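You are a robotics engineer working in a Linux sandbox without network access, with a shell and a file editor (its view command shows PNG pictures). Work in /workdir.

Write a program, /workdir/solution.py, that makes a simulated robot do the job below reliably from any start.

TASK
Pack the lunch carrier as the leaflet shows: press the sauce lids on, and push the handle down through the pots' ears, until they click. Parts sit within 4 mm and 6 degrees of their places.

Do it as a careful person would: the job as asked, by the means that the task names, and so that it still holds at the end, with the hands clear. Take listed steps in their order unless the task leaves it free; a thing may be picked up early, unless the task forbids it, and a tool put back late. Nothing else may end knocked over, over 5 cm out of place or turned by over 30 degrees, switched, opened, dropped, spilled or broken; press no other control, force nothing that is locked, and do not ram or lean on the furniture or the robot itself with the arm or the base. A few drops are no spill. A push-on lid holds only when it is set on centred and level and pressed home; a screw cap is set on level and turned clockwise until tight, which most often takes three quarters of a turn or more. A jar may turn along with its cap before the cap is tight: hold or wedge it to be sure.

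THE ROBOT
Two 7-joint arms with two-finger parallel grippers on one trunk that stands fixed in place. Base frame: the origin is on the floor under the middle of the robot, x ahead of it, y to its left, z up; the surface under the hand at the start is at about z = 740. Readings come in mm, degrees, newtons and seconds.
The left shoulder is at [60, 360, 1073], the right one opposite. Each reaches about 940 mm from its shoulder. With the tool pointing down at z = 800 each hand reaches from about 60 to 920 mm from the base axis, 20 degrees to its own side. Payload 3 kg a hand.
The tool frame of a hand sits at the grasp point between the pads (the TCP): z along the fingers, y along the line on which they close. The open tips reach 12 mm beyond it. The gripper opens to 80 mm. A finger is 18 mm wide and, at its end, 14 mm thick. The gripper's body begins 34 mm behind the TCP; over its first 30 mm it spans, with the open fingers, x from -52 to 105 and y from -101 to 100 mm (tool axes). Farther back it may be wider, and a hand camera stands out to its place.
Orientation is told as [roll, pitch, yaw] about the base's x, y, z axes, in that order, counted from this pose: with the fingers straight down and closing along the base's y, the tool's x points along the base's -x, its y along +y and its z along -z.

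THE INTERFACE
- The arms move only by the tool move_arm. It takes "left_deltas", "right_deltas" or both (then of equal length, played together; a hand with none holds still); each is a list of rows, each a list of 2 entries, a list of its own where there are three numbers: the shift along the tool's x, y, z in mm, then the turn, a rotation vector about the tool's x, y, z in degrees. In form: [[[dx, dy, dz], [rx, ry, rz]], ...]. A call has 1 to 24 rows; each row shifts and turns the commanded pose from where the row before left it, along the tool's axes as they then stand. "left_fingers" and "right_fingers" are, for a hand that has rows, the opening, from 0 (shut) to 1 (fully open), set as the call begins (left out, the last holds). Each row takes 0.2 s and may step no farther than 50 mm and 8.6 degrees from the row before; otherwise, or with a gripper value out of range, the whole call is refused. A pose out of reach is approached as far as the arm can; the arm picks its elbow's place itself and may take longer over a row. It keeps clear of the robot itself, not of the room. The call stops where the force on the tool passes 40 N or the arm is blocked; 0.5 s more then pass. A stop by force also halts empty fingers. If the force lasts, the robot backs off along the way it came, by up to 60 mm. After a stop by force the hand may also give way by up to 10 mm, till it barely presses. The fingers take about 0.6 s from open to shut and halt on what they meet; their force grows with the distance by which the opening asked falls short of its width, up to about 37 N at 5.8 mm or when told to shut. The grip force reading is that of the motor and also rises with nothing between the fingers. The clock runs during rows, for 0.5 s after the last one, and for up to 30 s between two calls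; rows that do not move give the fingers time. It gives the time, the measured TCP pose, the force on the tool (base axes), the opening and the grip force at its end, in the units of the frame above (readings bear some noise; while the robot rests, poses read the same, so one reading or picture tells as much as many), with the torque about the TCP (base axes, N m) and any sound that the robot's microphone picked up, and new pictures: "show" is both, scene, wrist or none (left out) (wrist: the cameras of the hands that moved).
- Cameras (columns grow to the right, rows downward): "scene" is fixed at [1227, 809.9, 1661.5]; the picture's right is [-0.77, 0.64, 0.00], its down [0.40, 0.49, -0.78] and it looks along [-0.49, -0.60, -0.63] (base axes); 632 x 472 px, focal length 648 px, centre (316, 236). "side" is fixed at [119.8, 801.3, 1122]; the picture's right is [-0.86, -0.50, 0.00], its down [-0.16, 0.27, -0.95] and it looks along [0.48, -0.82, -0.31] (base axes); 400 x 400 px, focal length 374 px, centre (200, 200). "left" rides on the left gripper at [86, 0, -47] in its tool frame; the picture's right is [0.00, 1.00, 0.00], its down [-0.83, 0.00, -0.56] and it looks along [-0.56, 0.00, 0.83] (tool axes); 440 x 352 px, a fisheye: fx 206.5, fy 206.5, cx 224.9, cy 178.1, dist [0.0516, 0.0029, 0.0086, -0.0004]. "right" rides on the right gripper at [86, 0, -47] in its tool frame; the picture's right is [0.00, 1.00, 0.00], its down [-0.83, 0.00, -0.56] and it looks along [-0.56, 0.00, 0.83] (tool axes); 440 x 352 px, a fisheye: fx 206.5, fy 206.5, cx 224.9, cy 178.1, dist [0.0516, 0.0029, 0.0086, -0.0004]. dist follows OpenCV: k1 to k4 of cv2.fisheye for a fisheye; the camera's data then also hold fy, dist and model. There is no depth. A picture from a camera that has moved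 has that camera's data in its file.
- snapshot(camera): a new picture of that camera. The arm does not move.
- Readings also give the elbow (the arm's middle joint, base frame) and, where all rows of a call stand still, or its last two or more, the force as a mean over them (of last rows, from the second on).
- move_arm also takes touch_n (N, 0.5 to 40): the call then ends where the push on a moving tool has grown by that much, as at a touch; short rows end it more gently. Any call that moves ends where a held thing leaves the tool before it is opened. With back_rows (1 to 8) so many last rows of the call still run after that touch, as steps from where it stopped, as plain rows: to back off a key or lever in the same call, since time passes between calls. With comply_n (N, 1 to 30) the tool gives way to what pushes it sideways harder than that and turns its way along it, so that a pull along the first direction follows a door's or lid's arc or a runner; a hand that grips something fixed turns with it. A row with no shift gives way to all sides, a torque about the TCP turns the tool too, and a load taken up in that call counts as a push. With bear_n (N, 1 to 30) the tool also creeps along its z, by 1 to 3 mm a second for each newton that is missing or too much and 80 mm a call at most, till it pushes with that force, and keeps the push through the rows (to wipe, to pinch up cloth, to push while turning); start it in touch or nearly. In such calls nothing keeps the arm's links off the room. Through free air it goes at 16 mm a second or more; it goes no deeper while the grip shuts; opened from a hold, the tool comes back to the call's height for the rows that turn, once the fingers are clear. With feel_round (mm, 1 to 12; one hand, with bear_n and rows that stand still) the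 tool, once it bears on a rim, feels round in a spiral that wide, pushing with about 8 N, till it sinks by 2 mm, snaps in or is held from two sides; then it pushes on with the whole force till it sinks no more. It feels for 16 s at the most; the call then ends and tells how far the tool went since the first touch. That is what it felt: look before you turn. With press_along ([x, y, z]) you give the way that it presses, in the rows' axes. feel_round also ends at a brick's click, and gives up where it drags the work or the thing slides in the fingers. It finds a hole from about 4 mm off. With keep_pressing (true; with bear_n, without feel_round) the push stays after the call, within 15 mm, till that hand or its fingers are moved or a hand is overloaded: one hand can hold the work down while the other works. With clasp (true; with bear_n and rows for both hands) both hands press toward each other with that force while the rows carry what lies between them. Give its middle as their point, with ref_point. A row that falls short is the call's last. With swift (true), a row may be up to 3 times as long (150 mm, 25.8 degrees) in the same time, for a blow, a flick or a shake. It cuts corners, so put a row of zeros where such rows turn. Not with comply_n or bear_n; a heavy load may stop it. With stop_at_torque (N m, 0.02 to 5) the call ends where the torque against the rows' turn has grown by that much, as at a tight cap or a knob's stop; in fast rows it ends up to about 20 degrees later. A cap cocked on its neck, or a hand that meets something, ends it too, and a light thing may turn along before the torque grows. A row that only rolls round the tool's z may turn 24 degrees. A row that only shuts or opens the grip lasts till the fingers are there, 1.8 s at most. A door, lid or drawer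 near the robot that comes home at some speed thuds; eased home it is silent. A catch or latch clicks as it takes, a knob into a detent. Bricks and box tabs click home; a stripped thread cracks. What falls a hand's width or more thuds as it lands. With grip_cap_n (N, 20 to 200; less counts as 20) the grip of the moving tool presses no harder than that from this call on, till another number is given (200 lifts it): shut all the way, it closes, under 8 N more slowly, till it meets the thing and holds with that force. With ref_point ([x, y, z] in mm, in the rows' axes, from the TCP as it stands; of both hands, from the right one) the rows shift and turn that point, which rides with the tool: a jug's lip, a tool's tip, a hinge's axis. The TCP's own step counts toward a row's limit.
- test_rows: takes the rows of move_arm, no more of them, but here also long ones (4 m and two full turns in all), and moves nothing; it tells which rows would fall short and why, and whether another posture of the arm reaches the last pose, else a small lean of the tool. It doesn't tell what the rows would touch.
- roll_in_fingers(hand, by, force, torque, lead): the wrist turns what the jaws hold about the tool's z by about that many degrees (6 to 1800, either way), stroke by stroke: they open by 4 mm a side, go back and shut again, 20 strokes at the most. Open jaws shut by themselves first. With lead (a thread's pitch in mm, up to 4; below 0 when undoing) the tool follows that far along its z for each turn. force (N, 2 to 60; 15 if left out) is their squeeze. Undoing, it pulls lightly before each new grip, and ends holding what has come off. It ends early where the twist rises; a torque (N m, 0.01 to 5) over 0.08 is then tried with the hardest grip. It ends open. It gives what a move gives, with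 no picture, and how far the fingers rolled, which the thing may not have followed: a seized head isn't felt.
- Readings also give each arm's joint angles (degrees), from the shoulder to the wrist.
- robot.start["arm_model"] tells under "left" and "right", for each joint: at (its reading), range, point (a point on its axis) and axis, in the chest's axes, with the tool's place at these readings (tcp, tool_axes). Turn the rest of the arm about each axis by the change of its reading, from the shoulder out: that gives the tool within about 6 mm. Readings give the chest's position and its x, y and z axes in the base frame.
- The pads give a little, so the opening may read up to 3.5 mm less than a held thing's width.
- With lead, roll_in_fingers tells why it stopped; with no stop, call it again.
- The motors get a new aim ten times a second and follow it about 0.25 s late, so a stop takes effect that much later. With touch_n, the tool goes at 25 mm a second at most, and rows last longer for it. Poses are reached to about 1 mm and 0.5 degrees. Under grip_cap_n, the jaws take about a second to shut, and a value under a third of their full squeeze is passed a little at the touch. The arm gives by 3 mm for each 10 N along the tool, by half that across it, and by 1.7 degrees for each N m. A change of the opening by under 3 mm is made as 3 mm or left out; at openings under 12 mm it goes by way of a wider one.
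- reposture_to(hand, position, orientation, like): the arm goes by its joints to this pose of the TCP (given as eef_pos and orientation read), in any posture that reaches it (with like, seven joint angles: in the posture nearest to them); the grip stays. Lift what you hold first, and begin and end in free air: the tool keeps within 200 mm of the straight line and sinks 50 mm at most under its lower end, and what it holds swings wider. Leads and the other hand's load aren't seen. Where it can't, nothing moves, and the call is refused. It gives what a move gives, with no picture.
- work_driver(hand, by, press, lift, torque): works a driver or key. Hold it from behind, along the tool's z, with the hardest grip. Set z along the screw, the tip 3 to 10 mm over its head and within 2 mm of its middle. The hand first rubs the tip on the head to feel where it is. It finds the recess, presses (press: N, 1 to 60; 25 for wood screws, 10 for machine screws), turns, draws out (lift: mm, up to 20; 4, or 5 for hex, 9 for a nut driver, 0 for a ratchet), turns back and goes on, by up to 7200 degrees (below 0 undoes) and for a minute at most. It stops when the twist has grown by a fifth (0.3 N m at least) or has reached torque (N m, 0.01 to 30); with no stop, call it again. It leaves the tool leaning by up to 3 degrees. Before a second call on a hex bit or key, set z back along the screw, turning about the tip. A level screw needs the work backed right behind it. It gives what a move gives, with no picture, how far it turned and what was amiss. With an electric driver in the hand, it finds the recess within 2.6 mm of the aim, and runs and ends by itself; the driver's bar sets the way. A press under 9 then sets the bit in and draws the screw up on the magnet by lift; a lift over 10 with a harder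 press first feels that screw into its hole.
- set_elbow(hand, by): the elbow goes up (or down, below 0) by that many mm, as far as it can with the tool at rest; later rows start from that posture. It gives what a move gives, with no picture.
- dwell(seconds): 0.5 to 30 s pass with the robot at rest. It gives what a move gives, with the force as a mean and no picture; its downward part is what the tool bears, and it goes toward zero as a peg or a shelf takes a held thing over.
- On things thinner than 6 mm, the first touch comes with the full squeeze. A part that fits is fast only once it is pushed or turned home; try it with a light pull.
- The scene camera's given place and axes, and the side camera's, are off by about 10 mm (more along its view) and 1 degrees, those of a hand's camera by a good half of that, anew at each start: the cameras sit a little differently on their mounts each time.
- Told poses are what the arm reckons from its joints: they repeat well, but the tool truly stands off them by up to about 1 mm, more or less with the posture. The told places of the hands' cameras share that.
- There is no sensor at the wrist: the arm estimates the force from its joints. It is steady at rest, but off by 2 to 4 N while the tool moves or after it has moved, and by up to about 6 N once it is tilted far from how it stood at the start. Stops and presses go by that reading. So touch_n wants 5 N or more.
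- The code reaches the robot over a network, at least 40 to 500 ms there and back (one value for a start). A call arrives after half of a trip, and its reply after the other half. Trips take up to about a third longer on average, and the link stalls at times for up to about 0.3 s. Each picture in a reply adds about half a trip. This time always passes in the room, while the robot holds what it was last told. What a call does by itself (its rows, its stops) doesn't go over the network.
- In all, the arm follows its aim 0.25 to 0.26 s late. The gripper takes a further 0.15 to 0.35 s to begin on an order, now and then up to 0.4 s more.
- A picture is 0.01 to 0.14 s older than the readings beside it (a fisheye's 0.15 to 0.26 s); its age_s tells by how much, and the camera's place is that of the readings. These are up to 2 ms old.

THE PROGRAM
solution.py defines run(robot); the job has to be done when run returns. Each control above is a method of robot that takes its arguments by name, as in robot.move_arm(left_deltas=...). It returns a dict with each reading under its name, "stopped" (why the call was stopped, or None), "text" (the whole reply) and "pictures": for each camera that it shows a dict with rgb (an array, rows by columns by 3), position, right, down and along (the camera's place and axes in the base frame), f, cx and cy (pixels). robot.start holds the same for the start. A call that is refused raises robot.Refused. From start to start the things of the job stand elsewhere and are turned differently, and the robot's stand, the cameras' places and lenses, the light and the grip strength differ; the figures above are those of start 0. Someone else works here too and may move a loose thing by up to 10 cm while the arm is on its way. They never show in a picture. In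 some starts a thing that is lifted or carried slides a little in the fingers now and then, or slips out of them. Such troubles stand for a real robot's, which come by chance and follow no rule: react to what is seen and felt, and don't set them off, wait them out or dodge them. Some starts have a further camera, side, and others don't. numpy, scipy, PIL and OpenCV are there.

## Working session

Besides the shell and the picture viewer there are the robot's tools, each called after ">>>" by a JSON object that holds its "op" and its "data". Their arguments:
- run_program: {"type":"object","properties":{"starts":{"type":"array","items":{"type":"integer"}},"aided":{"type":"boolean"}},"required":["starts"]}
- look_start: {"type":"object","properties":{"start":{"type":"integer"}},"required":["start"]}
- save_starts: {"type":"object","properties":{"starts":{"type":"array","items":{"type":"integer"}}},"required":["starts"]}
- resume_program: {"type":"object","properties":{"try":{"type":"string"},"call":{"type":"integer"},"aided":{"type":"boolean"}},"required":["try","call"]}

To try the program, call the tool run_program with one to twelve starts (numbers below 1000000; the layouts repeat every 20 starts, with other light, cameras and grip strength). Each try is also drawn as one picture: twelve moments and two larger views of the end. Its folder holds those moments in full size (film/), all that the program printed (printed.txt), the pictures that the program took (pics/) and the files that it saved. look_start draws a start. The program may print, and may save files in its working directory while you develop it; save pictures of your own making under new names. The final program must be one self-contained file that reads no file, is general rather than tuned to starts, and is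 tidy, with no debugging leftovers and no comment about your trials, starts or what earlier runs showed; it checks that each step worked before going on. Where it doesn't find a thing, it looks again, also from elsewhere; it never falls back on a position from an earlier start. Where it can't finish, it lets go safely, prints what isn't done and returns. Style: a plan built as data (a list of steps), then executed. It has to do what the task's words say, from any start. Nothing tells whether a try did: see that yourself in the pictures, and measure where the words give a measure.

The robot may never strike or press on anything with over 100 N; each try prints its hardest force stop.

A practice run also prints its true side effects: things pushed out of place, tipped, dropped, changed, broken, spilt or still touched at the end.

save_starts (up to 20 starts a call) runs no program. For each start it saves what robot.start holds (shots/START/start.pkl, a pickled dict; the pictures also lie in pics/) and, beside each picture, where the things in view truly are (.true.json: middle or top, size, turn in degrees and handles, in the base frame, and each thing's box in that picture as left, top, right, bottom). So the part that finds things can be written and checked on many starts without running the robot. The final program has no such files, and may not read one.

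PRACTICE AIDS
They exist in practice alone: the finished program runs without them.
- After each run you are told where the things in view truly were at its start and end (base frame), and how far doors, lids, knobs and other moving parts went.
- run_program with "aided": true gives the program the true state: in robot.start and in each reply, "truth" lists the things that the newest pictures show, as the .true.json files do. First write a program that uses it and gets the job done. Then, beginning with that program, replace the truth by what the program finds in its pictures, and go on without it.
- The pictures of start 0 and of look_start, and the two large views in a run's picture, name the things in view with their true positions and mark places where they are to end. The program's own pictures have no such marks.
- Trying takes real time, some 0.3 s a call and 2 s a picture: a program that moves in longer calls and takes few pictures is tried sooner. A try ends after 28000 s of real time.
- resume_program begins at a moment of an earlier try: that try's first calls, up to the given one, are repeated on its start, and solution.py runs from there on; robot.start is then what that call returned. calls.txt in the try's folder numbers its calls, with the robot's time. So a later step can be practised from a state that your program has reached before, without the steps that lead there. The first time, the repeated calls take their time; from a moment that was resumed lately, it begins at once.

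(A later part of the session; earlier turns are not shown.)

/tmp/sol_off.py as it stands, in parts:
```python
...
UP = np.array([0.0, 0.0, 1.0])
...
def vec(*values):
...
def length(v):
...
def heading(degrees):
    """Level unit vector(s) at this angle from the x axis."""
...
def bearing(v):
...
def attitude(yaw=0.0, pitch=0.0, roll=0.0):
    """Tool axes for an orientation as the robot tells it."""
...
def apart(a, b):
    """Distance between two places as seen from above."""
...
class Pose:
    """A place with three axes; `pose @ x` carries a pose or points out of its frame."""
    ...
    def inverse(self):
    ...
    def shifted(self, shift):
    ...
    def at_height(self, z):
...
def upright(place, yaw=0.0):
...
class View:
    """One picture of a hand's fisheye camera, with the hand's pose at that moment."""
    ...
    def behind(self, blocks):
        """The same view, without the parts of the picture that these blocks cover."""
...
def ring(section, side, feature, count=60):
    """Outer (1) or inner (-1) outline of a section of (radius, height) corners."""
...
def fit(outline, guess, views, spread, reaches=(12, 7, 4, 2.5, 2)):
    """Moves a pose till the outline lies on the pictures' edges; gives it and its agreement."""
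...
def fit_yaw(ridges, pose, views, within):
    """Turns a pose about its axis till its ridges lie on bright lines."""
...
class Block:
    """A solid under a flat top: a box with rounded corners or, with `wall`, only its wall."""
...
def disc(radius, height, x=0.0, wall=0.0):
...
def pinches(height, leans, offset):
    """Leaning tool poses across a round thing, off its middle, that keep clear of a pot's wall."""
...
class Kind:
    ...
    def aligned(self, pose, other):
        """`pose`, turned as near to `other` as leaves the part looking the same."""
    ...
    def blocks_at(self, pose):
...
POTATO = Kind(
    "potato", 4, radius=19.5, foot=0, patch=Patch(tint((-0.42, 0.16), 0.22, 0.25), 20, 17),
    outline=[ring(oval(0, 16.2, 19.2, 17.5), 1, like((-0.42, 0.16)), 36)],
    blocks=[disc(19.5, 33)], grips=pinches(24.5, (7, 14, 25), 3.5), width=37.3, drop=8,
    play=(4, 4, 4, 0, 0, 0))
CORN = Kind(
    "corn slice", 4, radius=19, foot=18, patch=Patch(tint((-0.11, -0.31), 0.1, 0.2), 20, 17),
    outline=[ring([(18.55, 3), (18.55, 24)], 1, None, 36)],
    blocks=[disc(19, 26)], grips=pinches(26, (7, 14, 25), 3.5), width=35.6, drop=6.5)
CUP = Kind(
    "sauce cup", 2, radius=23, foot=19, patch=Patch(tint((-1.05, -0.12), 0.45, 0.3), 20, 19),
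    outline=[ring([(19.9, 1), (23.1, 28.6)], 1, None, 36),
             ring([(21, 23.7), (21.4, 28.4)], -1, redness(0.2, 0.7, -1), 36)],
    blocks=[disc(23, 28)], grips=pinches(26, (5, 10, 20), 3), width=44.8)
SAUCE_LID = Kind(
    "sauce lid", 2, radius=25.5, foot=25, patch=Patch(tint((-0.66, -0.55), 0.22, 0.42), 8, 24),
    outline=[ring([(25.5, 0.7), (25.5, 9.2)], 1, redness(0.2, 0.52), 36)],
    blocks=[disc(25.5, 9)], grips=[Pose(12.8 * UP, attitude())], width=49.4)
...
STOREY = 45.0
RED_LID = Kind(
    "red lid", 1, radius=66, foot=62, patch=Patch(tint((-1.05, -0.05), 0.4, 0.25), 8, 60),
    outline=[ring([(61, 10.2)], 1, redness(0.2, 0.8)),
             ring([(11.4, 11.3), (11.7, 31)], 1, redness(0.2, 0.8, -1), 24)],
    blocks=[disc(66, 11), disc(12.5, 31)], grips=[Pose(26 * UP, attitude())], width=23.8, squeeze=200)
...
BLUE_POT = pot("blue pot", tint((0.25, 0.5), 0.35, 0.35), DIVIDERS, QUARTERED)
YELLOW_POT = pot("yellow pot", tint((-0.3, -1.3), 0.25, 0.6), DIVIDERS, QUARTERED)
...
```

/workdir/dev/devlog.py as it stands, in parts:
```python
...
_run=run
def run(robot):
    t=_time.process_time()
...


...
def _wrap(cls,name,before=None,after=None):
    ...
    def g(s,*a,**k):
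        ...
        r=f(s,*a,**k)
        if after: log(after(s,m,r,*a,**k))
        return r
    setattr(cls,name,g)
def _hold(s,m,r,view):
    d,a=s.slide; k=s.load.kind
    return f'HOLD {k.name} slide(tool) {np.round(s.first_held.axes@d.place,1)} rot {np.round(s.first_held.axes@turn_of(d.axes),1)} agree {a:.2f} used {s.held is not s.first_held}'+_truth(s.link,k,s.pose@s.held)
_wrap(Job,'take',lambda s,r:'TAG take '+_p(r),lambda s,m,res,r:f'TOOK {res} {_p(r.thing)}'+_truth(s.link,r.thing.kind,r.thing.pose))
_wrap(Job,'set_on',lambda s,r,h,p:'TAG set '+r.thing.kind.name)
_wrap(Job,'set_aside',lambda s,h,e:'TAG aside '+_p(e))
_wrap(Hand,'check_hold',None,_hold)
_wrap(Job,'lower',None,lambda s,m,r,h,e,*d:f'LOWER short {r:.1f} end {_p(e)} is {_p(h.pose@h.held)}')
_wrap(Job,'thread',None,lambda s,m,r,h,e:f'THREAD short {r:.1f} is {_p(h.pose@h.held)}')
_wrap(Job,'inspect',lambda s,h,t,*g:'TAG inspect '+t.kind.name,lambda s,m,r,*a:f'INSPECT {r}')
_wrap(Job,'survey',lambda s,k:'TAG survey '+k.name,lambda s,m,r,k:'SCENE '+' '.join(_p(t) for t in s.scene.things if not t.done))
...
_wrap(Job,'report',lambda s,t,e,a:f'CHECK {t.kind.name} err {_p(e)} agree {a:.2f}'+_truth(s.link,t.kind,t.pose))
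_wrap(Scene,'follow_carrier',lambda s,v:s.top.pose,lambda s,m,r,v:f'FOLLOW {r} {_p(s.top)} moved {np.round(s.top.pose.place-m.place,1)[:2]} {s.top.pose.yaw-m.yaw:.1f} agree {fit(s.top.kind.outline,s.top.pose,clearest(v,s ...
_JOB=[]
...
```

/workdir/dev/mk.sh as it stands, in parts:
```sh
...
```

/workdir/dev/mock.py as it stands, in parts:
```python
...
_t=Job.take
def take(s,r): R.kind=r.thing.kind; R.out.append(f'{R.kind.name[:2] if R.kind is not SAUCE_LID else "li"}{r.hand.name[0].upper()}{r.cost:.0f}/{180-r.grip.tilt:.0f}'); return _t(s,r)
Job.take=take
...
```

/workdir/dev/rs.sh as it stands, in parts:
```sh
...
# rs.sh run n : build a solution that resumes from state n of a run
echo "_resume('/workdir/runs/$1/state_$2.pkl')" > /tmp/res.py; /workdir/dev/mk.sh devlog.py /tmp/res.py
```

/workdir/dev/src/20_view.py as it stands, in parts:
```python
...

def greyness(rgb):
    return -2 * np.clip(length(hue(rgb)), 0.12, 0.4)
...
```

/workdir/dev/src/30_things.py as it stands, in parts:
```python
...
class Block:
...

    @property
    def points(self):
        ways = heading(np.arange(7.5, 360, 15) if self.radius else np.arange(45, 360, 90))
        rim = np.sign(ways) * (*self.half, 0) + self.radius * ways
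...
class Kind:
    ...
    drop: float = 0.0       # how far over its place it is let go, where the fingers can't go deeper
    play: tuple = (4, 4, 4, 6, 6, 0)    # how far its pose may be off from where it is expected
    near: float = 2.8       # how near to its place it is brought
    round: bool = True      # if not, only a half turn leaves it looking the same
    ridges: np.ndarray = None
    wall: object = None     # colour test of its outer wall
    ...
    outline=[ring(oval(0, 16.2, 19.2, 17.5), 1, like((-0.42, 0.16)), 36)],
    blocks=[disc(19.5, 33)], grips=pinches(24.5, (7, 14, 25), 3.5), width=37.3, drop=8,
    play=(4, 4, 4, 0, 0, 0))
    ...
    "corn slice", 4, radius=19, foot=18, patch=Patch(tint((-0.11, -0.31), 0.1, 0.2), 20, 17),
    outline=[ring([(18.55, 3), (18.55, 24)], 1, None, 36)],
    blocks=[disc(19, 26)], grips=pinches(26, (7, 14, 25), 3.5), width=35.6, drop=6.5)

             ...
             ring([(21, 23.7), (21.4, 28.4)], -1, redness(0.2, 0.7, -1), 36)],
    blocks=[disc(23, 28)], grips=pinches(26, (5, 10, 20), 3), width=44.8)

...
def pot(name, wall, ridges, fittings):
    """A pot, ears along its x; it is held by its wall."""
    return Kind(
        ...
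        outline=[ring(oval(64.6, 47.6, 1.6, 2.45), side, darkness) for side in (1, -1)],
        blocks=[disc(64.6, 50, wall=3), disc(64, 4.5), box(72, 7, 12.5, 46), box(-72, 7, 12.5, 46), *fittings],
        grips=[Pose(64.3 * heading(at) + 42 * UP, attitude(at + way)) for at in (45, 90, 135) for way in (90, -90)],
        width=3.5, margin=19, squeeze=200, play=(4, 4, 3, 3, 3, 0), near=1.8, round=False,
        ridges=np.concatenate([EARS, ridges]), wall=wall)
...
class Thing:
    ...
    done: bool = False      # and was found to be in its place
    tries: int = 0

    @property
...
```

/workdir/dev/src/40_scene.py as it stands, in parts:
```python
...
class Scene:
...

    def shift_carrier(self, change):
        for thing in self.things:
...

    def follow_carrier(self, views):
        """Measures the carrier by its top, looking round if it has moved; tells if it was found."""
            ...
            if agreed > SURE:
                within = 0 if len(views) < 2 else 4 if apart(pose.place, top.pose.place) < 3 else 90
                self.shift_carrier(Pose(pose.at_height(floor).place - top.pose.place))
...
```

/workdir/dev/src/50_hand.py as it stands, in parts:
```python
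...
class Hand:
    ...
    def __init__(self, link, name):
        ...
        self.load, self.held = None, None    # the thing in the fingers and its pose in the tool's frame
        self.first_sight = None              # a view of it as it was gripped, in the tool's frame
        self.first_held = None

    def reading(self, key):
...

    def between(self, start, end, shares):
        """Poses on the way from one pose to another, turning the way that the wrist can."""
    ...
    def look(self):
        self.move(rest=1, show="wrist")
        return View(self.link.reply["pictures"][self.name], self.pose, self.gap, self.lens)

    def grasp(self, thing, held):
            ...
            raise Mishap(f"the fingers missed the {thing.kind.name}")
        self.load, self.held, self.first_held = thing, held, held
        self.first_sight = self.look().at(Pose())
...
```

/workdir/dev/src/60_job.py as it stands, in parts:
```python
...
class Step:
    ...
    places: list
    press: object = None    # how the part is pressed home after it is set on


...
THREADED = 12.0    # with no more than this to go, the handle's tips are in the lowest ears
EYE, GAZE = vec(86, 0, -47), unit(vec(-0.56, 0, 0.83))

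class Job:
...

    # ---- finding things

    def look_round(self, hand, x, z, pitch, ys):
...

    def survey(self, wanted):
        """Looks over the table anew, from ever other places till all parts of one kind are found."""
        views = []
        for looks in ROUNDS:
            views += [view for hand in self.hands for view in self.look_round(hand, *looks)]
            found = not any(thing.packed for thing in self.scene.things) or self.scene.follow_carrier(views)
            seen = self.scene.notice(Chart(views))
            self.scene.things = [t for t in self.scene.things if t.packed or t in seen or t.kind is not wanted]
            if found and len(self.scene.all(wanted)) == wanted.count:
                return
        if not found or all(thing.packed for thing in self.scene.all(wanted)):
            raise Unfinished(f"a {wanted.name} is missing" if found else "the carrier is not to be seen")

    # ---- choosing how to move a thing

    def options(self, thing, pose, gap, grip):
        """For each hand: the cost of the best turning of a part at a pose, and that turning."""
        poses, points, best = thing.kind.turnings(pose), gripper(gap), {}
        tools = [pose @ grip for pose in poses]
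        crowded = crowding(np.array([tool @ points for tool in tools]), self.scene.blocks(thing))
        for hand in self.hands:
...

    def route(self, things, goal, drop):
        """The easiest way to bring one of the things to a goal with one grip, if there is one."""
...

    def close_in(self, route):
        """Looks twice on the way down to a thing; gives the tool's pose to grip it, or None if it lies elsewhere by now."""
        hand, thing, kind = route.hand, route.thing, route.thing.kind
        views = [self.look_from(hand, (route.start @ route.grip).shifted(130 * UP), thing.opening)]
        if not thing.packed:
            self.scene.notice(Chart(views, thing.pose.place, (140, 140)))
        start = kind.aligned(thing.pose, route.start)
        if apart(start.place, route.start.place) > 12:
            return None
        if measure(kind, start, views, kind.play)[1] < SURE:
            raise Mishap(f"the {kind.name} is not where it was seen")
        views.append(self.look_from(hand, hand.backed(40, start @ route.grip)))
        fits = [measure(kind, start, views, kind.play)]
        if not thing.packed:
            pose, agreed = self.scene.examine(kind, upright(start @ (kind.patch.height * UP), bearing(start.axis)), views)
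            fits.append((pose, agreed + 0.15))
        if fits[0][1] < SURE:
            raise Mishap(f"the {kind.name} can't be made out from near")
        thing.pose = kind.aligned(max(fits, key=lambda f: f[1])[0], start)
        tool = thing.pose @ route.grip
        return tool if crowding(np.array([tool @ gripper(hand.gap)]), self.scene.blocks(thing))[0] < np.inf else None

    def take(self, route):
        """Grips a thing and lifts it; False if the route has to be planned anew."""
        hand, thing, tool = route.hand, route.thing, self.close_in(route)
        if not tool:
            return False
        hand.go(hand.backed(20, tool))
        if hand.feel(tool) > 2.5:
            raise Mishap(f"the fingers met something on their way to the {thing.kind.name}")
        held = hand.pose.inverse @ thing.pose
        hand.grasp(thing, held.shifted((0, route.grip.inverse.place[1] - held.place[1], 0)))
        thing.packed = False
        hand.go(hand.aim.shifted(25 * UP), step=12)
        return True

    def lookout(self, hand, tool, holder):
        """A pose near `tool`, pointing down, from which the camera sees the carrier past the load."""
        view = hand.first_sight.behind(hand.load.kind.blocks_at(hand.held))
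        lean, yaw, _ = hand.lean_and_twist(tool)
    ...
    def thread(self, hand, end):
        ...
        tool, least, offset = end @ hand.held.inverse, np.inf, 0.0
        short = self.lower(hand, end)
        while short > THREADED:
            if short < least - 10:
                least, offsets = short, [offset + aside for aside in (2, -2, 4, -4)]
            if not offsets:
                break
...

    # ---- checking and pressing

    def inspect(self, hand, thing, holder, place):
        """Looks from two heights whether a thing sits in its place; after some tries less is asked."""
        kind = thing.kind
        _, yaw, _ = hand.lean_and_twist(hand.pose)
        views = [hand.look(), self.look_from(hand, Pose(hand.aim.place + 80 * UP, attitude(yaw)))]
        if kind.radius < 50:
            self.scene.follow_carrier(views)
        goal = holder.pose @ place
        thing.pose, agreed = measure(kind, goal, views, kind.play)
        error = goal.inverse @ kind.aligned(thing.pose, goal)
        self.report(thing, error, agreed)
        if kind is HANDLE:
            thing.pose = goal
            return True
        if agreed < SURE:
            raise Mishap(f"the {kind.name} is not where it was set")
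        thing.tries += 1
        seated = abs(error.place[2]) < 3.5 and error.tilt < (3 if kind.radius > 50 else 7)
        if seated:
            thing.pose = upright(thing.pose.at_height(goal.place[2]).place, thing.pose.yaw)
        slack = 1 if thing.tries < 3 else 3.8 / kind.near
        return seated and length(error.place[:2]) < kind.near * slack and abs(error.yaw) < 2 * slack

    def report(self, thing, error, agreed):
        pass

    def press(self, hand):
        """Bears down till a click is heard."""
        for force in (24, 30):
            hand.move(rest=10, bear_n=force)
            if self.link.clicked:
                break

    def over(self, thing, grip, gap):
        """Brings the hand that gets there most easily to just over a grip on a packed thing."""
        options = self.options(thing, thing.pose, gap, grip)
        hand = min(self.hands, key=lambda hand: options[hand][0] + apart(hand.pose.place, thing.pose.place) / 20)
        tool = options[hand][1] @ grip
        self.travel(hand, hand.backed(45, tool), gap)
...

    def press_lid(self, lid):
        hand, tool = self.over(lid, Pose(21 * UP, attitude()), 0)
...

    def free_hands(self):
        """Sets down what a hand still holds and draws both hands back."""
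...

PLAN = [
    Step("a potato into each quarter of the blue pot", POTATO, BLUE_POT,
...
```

```bash
cd /workdir/dev; cp -r src src_015; python3 - <<'EOF'
import re
def sub(f,a,b,n=1):
    p='src/'+f+'.py'; s=open(p).read(); assert s.count(a)>=1,(f,a); assert n!=1 or s.count(a)==1,(f,a,s.count(a)); open(p,'w').write(s.replace(a,b))
def cut(f,a,b,new):
    p='src/'+f+'.py'; s=open(p).read(); i=s.index(a); j=s.index(b,i) if b else len(s); open(p,'w').write(s[:i]+new+s[j:])
sub('20_view','''def greyness(rgb):''','''def yellowness(rgb):
    return 0.5 * np.log(np.maximum(rgb[..., 1] - rgb[..., 2], 0) + 15)


def greyness(rgb):''')
f='30_things'
sub(f,'''    play: tuple = (4, 4, 4, 6, 6, 0)    # how far its pose may be off from where it is expected
    near: float = 2.8       # how near to its place it is brought
''','''    play: tuple = (4, 4, 4, 6, 6, 0)    # how far its pose may be off from where it is expected
    near: float = 3.0       # how near to its place it is brought
    crown: tuple = ()       # further outlines, which show only away from the board
''')
sub(f,"grips=pinches(24.5, (7, 14, 25), 3.5), width=37.3, drop=8,","grips=pinches(24.5, (7, 14, 25), 5), width=37.3, drop=10,")
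sub(f,'''1, None, 36)],
    blocks=[disc(19, 26)], grips=pinches(26, (7, 14, 25), 3.5), width=35.6, drop=6.5)''','''1, None, 36)], crown=[ring([(18.55, 24.5)], 1, yellowness, 36)],
    blocks=[disc(19, 26)], grips=pinches(27, (7, 14, 25), 5), width=35.6, drop=7.5)''')
sub(f,"pinches(26, (5, 10, 20), 3)","pinches(30, (5, 10, 20), 4.5)")
sub(f,'''"""A pot, ears along its x; it is held by its wall."""''','''"""A pot, ears along its x. It is held by the middle of one of its wall's 16 flats, which squares it."""''')
sub(f,'''grips=[Pose(64.3 * heading(at) + 42 * UP, attitude(at + way)) for at in (45, 90, 135) for way in (90, -90)],
        width=3.5, margin=19, squeeze=200, play=(4, 4, 3, 3, 3, 0), near=1.8,''','''grips=[Pose(64 * heading(at) + 42 * UP, attitude(at + way))
               for at in np.arange(33.75, 150, 22.5) for way in (90, -90)],
        width=2.2, margin=20, squeeze=200, play=(4, 4, 3, 3, 3, 0), near=2.3,''')
sub(f,"disc(64.6, 50, wall=3)","disc(64.3, 50, wall=3.6)")
sub(f,"    tries: int = 0\n","")
cut(f,"\n    @property\n    def drop(self)",None,"")
f='40_scene'
sub(f,'''    def follow_carrier(self, views):''','''    def follow_carrier(self, views, turning=True):''')
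sub(f,"within = 0 if len(views) < 2 else 4 if apart(pose.place, top.pose.place) < 3 else 90","within = turning * (4 if apart(pose.place, top.pose.place) < 3 else 90)")
sub(f,'''    def shift_carrier(self, change):''','''    def strays(self, kind, views):
        """The small parts that lie in the top pot without having been found in their places."""
        pot = self.top.pose
        done = [Block(thing.pose.shifted(50 * UP), radius=kind.radius) for thing in self.all(kind) if thing.done]
        for spot in Chart(views, pot.place, (90, 90)).spots(kind.patch, pot.place[2] + 15, done):
            fits = [fit(kind.outline + list(kind.crown), spot.at_height(pot.place[2] + z), views, kind.play)
                    for z in (4.5, 14, 23, 32)]
            pose, agreed = max(fits, key=lambda f: f[1])
            if agreed > SURE and apart(pose.place, pot.place) < 55:
                yield Thing(kind, pose, packed=True)

    def shift_carrier(self, change):''')
f='50_hand'
sub(f,'''        self.first_sight = None              # a view of it as it was gripped, in the tool's frame
        self.first_held = None
''','''        self.view = None                     # the latest one
''')
sub(f,'''        return View(self.link.reply["pictures"][self.name], self.pose, self.gap, self.lens)
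''','''        self.view = View(self.link.reply["pictures"][self.name], self.pose, self.gap, self.lens)
        return self.view
''')
cut(f,"        self.load, self.held, self.first_held",None,'''        self.load, self.held = thing, held

    def check_hold(self, view):
        """Finds how far the load has slid up or down in the fingers; gives what the view shows past it."""
        kind = self.load.kind
        if not self.holds(kind):
            raise Mishap(f"the {kind.name} has slipped")
        slides = []
        for z in (0, -6, 6):
            pose, agreed = fit(kind.outline, self.held @ Pose(z * UP), [view.at(Pose())], (0.7, 0.7, 6, 0, 0, 0))
            slides.append((agreed - abs(z) / 60, (self.held.inverse @ pose).place[2]))
        agreed, slide = max(slides)
        if agreed > SURE - 0.1 and abs(slide) > 2:
            self.held = self.held @ Pose(slide * UP)
        return view.behind(kind.blocks_at(self.pose @ self.held))
''')
f='60_job'
sub(f,'''    # ---- finding things
''','''    def look_down(self, place):
        """A view from straight over a place in the carrier, by the hand that gets there most easily."""
        eye = vec(*place[:2], self.scene.top.pose.place[2] + 200)
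        poses = [Pose(eye - axes @ EYE, axes) for axes in (attitude(yaw, 18) for yaw in range(0, 360, 15))]
        return self.look_from(*min(itertools.product(self.hands, poses), key=lambda choice: Hand.effort(*choice)))

    # ---- finding things
''')
sub('50_hand','''    def between(self, start, end, shares):''','''    def effort(self, pose):
        """How hard it is to get to a pose from where the hand is."""
        spin = self.lean_and_twist(pose)[1] - self.lean_and_twist(self.pose)[1]
        return self.strain(pose) + apart(pose.place, self.pose.place) / 10 + abs(spin) / 10

    def between(self, start, end, shares):''')
cut(f,"    def survey(self, wanted):","    # ---- choosing",'''    def survey(self, wanted):
        """Looks over the table and into the carrier anew, from ever other places till all parts of one kind are found."""
        scene, views, small = self.scene, [], wanted.radius < 50
        for looks in ROUNDS:
            scene.things = [t for t in scene.things if t.done or not (t.packed and t.kind is wanted and small)]
            views += [view for hand in self.hands for view in self.look_round(hand, *looks)]
            found = not any(thing.packed for thing in scene.things) or scene.follow_carrier(views)
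            seen = scene.notice(Chart(views))
            scene.things = [t for t in scene.things if t.packed or t in seen or t.kind is not wanted]
            missing = wanted.count - len(scene.all(wanted))
            if found and missing and small:
                inside = [self.look_down(scene.top.pose @ vec(x, 0, 0)) for x in (45, -45)]
                scene.follow_carrier(inside)
                scene.things += itertools.islice(scene.strays(wanted, inside), missing)
            if found and len(scene.all(wanted)) == wanted.count:
                return
        if not found or all(thing.done for thing in scene.all(wanted)):
            raise Unfinished(f"a {wanted.name} is missing" if found else "the carrier is not to be seen")

''')
cut(f,"    def route(self, things, goal, drop):","            puts =",'''    def route(self, things, goal, drop, higher=0.0):
        """The easiest way to bring one of the things to a goal with one grip, if there is one."""
        routes = []
        for grip in (grip.shifted(higher * UP) for grip in things[0].kind.grips):
''')
cut(f,"    def close_in(self, route):","    def lookout(",'''    def close_in(self, route):
        """Looks twice on the way down to a thing; gives the tool's pose to grip it, or None if it lies elsewhere by now."""
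        hand, thing, kind = route.hand, route.thing, route.thing.kind
        views = [self.look_from(hand, (route.start @ route.grip).shifted(130 * UP), thing.opening)]
        self.scene.notice(Chart(views, thing.pose.place, (140, 140)))
        start = kind.aligned(thing.pose, route.start)
        if apart(start.place, route.start.place) > 12:
            return None
        if measure(kind, start, views, kind.play)[1] < SURE:
            raise Mishap(f"the {kind.name} is not where it was seen")
        views.append(self.look_from(hand, hand.backed(40, start @ route.grip)))
        free, agreed = measure(kind, start, views, kind.play)
        spot = upright(start @ (kind.patch.height * UP), bearing(start.axis))
        resting, agreed_resting = self.scene.examine(kind, spot, views)
        if max(agreed, agreed_resting) < SURE:
            raise Mishap(f"the {kind.name} can't be made out from near")
        thing.pose = kind.aligned(free if agreed > agreed_resting + 0.15 else resting, start)
        tool = thing.pose @ route.grip
        return tool if crowding(np.array([tool @ gripper(hand.gap)]), self.scene.blocks(thing))[0] < np.inf else None

    def seize(self, route, tool):
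        hand, thing = route.hand, route.thing
        hand.go(hand.backed(20, tool))
        if hand.feel(tool) > 2.5:
            raise Mishap(f"the fingers met something on their way to the {thing.kind.name}")
        held = hand.pose.inverse @ thing.kind.aligned(thing.pose, route.start)
        hand.grasp(thing, held.shifted((0, route.grip.inverse.place[1] - held.place[1], 0)))

    def take(self, route):
        """Grips a loose thing and lifts it; False if the route has to be planned anew."""
        tool = self.close_in(route)
        if tool:
            self.seize(route, tool)
            route.hand.go(route.hand.aim.shifted(25 * UP), step=12)
        return bool(tool)

''')
sub(f,"view = hand.first_sight.behind(","view = hand.view.at(Pose()).behind(")
sub(f,'''        self.lower(hand, end)
        self.let_go(hand)

    def set_on''','''        self.lower(hand, end)
        hand.load.packed = False
        self.let_go(hand)

    def set_on''')
sub(f,"self.scene.follow_carrier(views)\n                if found and","self.scene.follow_carrier(views, turning=len(views) > 1)\n                if found and")
cut(f,"    # ---- checking and pressing","    def over(self",'''    # ---- checking and pressing

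    def inspect(self, thing, holder, place):
        """Measures a packed thing from straight above; gives by how many mm and degrees it is off its place."""
        kind, view = thing.kind, self.look_down(thing.pose.place)
        if thing is not self.scene.top:
            self.scene.follow_carrier([view])
        thing.pose, agreed = fit(kind.outline + list(kind.crown), thing.pose, [view], (4, 4, 0, 0, 0, 0))
        if agreed < SURE:
            raise Mishap(f"the {kind.name} is not where it was set")
        if kind.wall:
            thing.pose = fit_yaw(kind.ridges, thing.pose, [view], 10)
        goal = holder.pose @ place
        error = goal.inverse @ kind.aligned(thing.pose, goal)
        return length(error.place), abs(error.yaw)

    def nudge(self, route):
        """Grips a thing that lies amiss in the carrier and moves it to its place; a short way it barely lifts it."""
        hand, thing, tool = route.hand, route.thing, route.start @ route.grip
        self.travel(hand, hand.backed(45, tool), thing.opening)
        self.seize(route, tool)
        if length(route.end.place - route.start.place) < 10:
            tool = thing.kind.aligned(route.end, route.start) @ hand.held.inverse
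            hand.go(hand.aim.shifted(3 * UP), tool.shifted(3 * UP), step=4)
            hand.feel(tool)
        else:
            hand.go(hand.aim.shifted(25 * UP), step=12)
            self.lower(hand, route.end, route.drop)
        self.let_go(hand)
        thing.pose = route.end

    def settle(self, thing, holder, place):
        """Sees that a packed thing sits well within its tolerance, and nudges it if not."""
        kind = thing.kind
        for nudges_left in (2, 1, 0):
            off, turned = self.inspect(thing, holder, place)
            if not nudges_left or (off < kind.near and turned < 2.5):
                break
            shallow = max(kind.drop - 3.5, 0)
            routes = (self.route([thing], holder.pose @ place, kind.drop - higher, higher) for higher in (0, shallow))
            route = next(filter(None, routes), None)
            if not route:
                break
            self.nudge(route)
        if off > TOLERANCE[0] or turned > TOLERANCE[1]:
            raise Mishap(f"the {kind.name} sits {off:.0f} mm and {turned:.0f} degrees off its place")

    def press(self, hand):
        """Bears down till a click is heard; where none comes, it circles a little as it presses."""
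        for force, circle in ((24, 0), (24, 2), (30, 3)):
            ways = heading(np.arange(0, 361, 30)) if circle else []
            hand.move(*(hand.aim.shifted(circle * way) for way in ways), hand.aim, rest=9, bear_n=force)
            if self.link.clicked:
                break

''')
cut(f,"    def press_lid(self","    def free_hands(",'''    def press_lid(self, lid, cup, place):
        self.settle(lid, cup, place)
        hand, _ = self.over(lid, Pose(20 * UP, attitude()), 0)
        self.press(hand)
        hand.go(hand.backed(50), step=15)

    def press_handle(self, handle, pot, place):
        """Takes the handle by its bar, which centres it over the lowest pot, and presses it home."""
        handle.pose = self.scene.all(BLUE_POT)[0].pose @ Pose(STOREY * UP) @ place
        hand, tool = self.over(handle, Pose(3 * UP, attitude()), 40)
        hand.feel(tool)
        hand.fingers(0, grip_cap_n=200)
        self.press(hand)
        hand.fingers(40)
        hand.go(hand.backed(60), step=15)

    # ---- the steps

    def vacancies(self, step):
        filled = [thing.pose.place for thing in self.scene.all(step.kind) if thing.done]
        return [(holder, place) for holder in self.scene.all(step.holder) for place in step.places
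                if all(apart(holder.pose @ place.place, there) > 15 for there in filled)]

    def bring(self, things, holder, place):
        """Brings one of the loose things to a place or, if no hand can, nearer to it."""
        route = self.route(things, holder.pose @ place, things[0].kind.drop)
        if not route:
            route = self.relay(things, holder.pose @ place)
            if self.take(route):
                self.set_aside(route.hand, route.end)
        elif self.take(route):
            self.set_on(route, holder, place)

    def pack_one(self, step):
        """Gets one more part into its place; one that is in the carrier already comes first."""
        things, vacancies = [thing for thing in self.scene.all(step.kind) if not thing.done], self.vacancies(step)
        if not things:
            raise Mishap(f"no loose {step.kind.name} is known")
        if not any(thing.packed for thing in things):
            self.bring(things, *vacancies[0])
        for thing in [thing for thing in things if thing.packed][:1]:
            step.finish(self, thing, *min(vacancies, key=lambda v: apart(v[0].pose @ v[1].place, thing.pose.place)))
            if step.clicks and not self.link.clicked:
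                raise Mishap(f"the {step.kind.name} did not click")
            thing.done, self.link.clicked = True, False

''')
sub(f,"    press: object = None    # how the part is pressed home after it is set on\n","    finish: object          # what is done with a part once it is set on\n    clicks: bool = False\n")
sub(f,"EYE, GAZE =","TOLERANCE = 4.0, 6.0    # mm and degrees\nEYE, GAZE =")
cut(f,"PLAN = [","def run(",'''QUARTERS = [Pose((x, y, 4.5)) for x in (27, -27) for y in (27, -27)]
ON_TOP = [Pose(STOREY * UP)]
PLAN = [
    Step("a potato into each quarter of the blue pot", POTATO, BLUE_POT, QUARTERS, Job.settle),
    Step("the yellow pot onto the blue one", YELLOW_POT, BLUE_POT, ON_TOP, Job.settle),
    Step("a corn slice into each quarter of the yellow pot", CORN, YELLOW_POT, QUARTERS, Job.settle),
    Step("the green pot onto the yellow one", GREEN_POT, YELLOW_POT, ON_TOP, Job.settle),
    Step("a sauce cup into each ring of the green pot", CUP, GREEN_POT, [Pose((x, 0, 4.5)) for x in (30, -30)], Job.settle),
    Step("a lid pressed onto each sauce cup", SAUCE_LID, CUP, [Pose(25 * UP)], Job.press_lid, clicks=True),
    Step("the red lid onto the green pot", RED_LID, GREEN_POT, ON_TOP, Job.settle),
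    Step("the handle pushed down through the ears", HANDLE, YELLOW_POT, [Pose(151.4 * UP)], Job.press_handle, clicks=True),
]


''')
s=open('devlog.py').read()
i=s.index('def _hold'); j=s.index("_wrap(Job,'take'")
s=s[:i]+'''def _hold(s,m,r,view):
    k=s.load.kind; a=fit(k.outline,s.held,[view.at(Pose())],(.7,.7,3,0,0,0))[1]
    return f'HOLD {k.name} slide {(m.inverse@s.held).place[2]:.1f} agree {a:.2f} used {s.held is not m}'+_truth(s.link,k,s.pose@s.held)
def _check(s,m,r,t,h,p):
    g=h.pose@p; e=g.inverse@t.kind.aligned(t.pose,g); v=min(s.hands,key=lambda q:apart(q.pose.place,t.pose.place)).view
    a=fit(t.kind.outline+list(t.kind.crown),t.pose,[v],(.1,.1,0,0,0,0),(2,))[1]
    return f'CHECK {t.kind.name} err {_p(e)} agree {a:.2f}'+_truth(s.link,t.kind,t.pose)
'''+s[j:]
s=s.replace("_wrap(Hand,'check_hold',None,_hold)","_wrap(Hand,'check_hold',lambda s,v:s.held,_hold)\n_wrap(Job,'nudge',lambda s,r:'TAG nudge '+_p(r),lambda *a:'NUDGED')")
s=s.replace("_wrap(Job,'inspect',lambda s,h,t,*g:'TAG inspect '+t.kind.name,lambda s,m,r,*a:f'INSPECT {r}')","_wrap(Job,'inspect',lambda s,t,*g:'TAG inspect '+t.kind.name,_check)")
s=re.sub(r"_wrap\(Job,'report'.*\n","",s)
s=s.replace("lambda s,v:s.top.pose,lambda s,m,r,v:","lambda s,v,**k:s.top.pose,lambda s,m,r,v,**k:")
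s=s.replace("        if after: log(after(s,m,r,*a,**k))","        if after: log(after(s,m,r,*a,**k))").replace('>1250','>1150')
open('devlog.py','w').write(s)
EOF
./mk.sh devlog.py; sed -i 's/^def take(s,r): R.kind/def take(s,r): R.kind/' mock.py; python3 -c "
from off import *
print(attitude(0,18)@GAZE)"; (python3 mock.py 0 1 2 3 4 5 6 7 8 9 > /tmp/m1.txt 2>&1 &  python3 mock.py 10 11 12 13 14 15 16 17 18 19 > /tmp/m2.txt 2>&1; wait); cat /tmp/m1.txt /tmp/m2.txt | grep -v 'is packed' | cut -c1-260
```

```text
[ 0.28  0.   -0.96]
0 12s sim 653 calls 295 poR29/7 poR38/7 poR41/7 poR47/7 yeL7/0 coR30/7 coR33/7 coR33/7 coR40/7 grR3/0 saL14/5 saL17/5 liL36/0 liL37/0 reL9/0 haR26/55 []
1 11s sim 639 calls 290 poR31/7 poR36/7 poR35/7 poR47/7 yeR5/0 coR28/7 coR33/7 coR34/7 coR44/7 grR4/0 saL16/10 saL18/5 liL43/0 liL47/0 reL12/0 haR26/55 []
2 11s sim 638 calls 290 poR31/7 poR36/7 poR39/7 poR63/7 yeR7/0 coR31/7 coR35/7 coR35/7 coR55/14 grR5/0 saL17/10 saL17/5 liL38/0 liL51/0 reL11/0 haR26/55 []
3 12s sim 637 calls 291 poR33/7 poR37/7 poR35/7 poR46/7 yeR5/0 coR28/7 coR33/7 coR34/7 coR38/7 grR2/0 saL15/10 saL19/5 liL38/0 liL40/0 reL12/0 haR26/55 []
4 11s sim 628 calls 292 poR32/7 poR36/7 poR34/7 poR47/7 yeR4/0 coR28/7 coR33/7 coR33/7 coR38/7 grR2/0 saR17/5 saR20/10 liR37/0 liL42/0 reL14/0 haR26/55 ['reach[ 639. -180.  924.]', 'reach[ 639. -180.  933.]', 'reach[ 640. -180.  894.]', 'reach[ 640. -180.  895
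5 11s sim 637 calls 295 poR30/7 poR36/7 poR34/7 poR48/7 yeR4/0 coR28/7 coR32/7 coR33/7 coR38/7 grR2/0 saR17/5 saL20/5 liR41/0 liL39/0 reL13/0 haR26/55 []
6 12s sim 620 calls 292 poR28/7 poR35/7 poR35/7 poR41/7 yeR4/0 coR28/7 coR33/7 coR33/7 coR38/7 grR2/0 saR18/5 saR20/10 liR37/0 liL39/0 reL13/0 haR26/55 []
7 12s sim 636 calls 291 poR32/7 poR38/7 poR35/7 poR48/7 yeR6/0 coR29/7 coR33/7 coR34/7 coR39/7 grR3/0 saL14/5 saL17/5 liL38/0 liL39/0 reL9/0 haR26/55 []
8 11s sim 650 calls 305 poR29/7 poR34/7 poR38/7 poR46/7 yeR3/0 coR28/7 coR32/7 coR34/7 coR39/7 grR2/0 saR14/5 saR15/10 liR35/0 liR37/0 reL8/0 reR7/0 haR29/55 []
9 11s sim 636 calls 292 poR30/7 poR35/7 poR36/7 poR46/7 yeR6/0 coR28/7 coR33/7 coR32/7 coR41/7 grR3/0 saL14/10 saL16/5 liL36/0 liL37/0 reL10/0 haR26/55 []
10 11s sim 651 calls 306 poR29/7 poR34/7 poR34/7 poR43/7 yeR4/0 coR28/7 coR33/7 coR34/7 coR41/7 grR2/0 saR15/5 saR17/10 liR37/0 liR47/0 reL6/0 reR7/0 haR28/55 []
11 11s sim 644 calls 304 poR29/7 poR34/7 poR34/7 poR51/7 yeR4/0 coR28/7 coR33/7 coR34/7 coR38/7 grR2/0 saR15/5 saR17/10 liR36/0 liR38/0 reL8/0 reR7/0 haR28/55 []
12 11s sim 646 calls 293 poR33/7 poR37/7 poR35/7 poR44/7 yeR6/0 coR29/7 coR34/7 coR34/7 coR39/7 grR3/0 saL14/10 saL17/5 liL38/0 liR48/0 reL9/0 haR26/55 []
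13 11s sim 632 calls 293 poR30/7 poR36/7 poR34/7 poR47/7 yeR4/0 coR28/7 coR33/7 coR34/7 coR38/7 grR2/0 saR17/5 saL21/5 liL40/0 liL44/0 reL17/0 haR26/55 ['reach[ 639. -180.  924.]', 'reach[ 639. -180.  933.]', 'reach[ 640. -180.  894.]', 'reach[ 640. -180.  895
14 11s sim 632 calls 290 poR31/7 poR35/7 poR37/7 poR42/7 yeR6/0 coR28/7 coR33/7 coR33/7 coR38/7 grR4/0 saL15/10 saL15/5 liL36/0 liL45/0 reL11/0 haR26/55 []
15 12s sim 655 calls 296 poR32/7 poR36/7 poR35/7 poR42/7 yeR6/0 coR29/7 coR34/7 coR34/7 coR47/7 grR5/0 saL15/5 saL20/5 liL36/0 liR47/0 reL9/0 haR26/55 []
16 12s sim 637 calls 291 poR31/7 poR37/7 poR35/7 poR43/7 yeR6/0 coR29/7 coR34/7 coR34/7 coR39/7 grR3/0 saL14/5 saL17/5 liL39/0 liL40/0 reL13/0 haR26/55 []
17 11s sim 646 calls 296 poR28/7 poR34/7 poR37/7 poR41/7 yeR3/0 coR28/7 coR34/7 coR33/7 coR50/7 grR2/0 saR15/5 saL20/5 liR39/0 liR39/0 reL14/0 haR26/55 []
18 11s sim 634 calls 291 poR33/7 poR37/7 poR35/7 poR48/7 yeR6/0 coR29/7 coR33/7 coR34/7 coR39/7 grR3/0 saL14/10 saL17/5 liL38/0 liL39/0 reL10/0 haR26/55 []
19 11s sim 644 calls 303 poR31/7 poR35/7 poR34/7 poR80/14 yeR3/0 coR28/7 coR32/7 coR33/7 coR37/7 grR2/0 saR17/5 saR17/10 liR37/0 liR40/0 reL7/0 reR7/0 haR28/55 []
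```

```bash
cd /workdir/dev; ./mk.sh devlog.py && grep -c 'def nudge\b\|def nudge(' ../solution.py; wc -l src/*; cat > lg.sh <<'EOF'
#!/bin/bash
# lg.sh run start : condensed log
grep -v '^   #' /workdir/runs/$1_start$2/log.txt | grep -v 'STATE\|TAG set\|TAG inspect\|SCENE\|FOLLOW True' | sed 's/  */ /g' | cut -c1-${3:-150}
EOF
chmod +x lg.sh
```

```text
1
  126 src/10_geometry.py
  238 src/20_view.py
  182 src/30_things.py
  207 src/40_scene.py
  175 src/50_hand.py
  457 src/60_job.py
 1385 total
```

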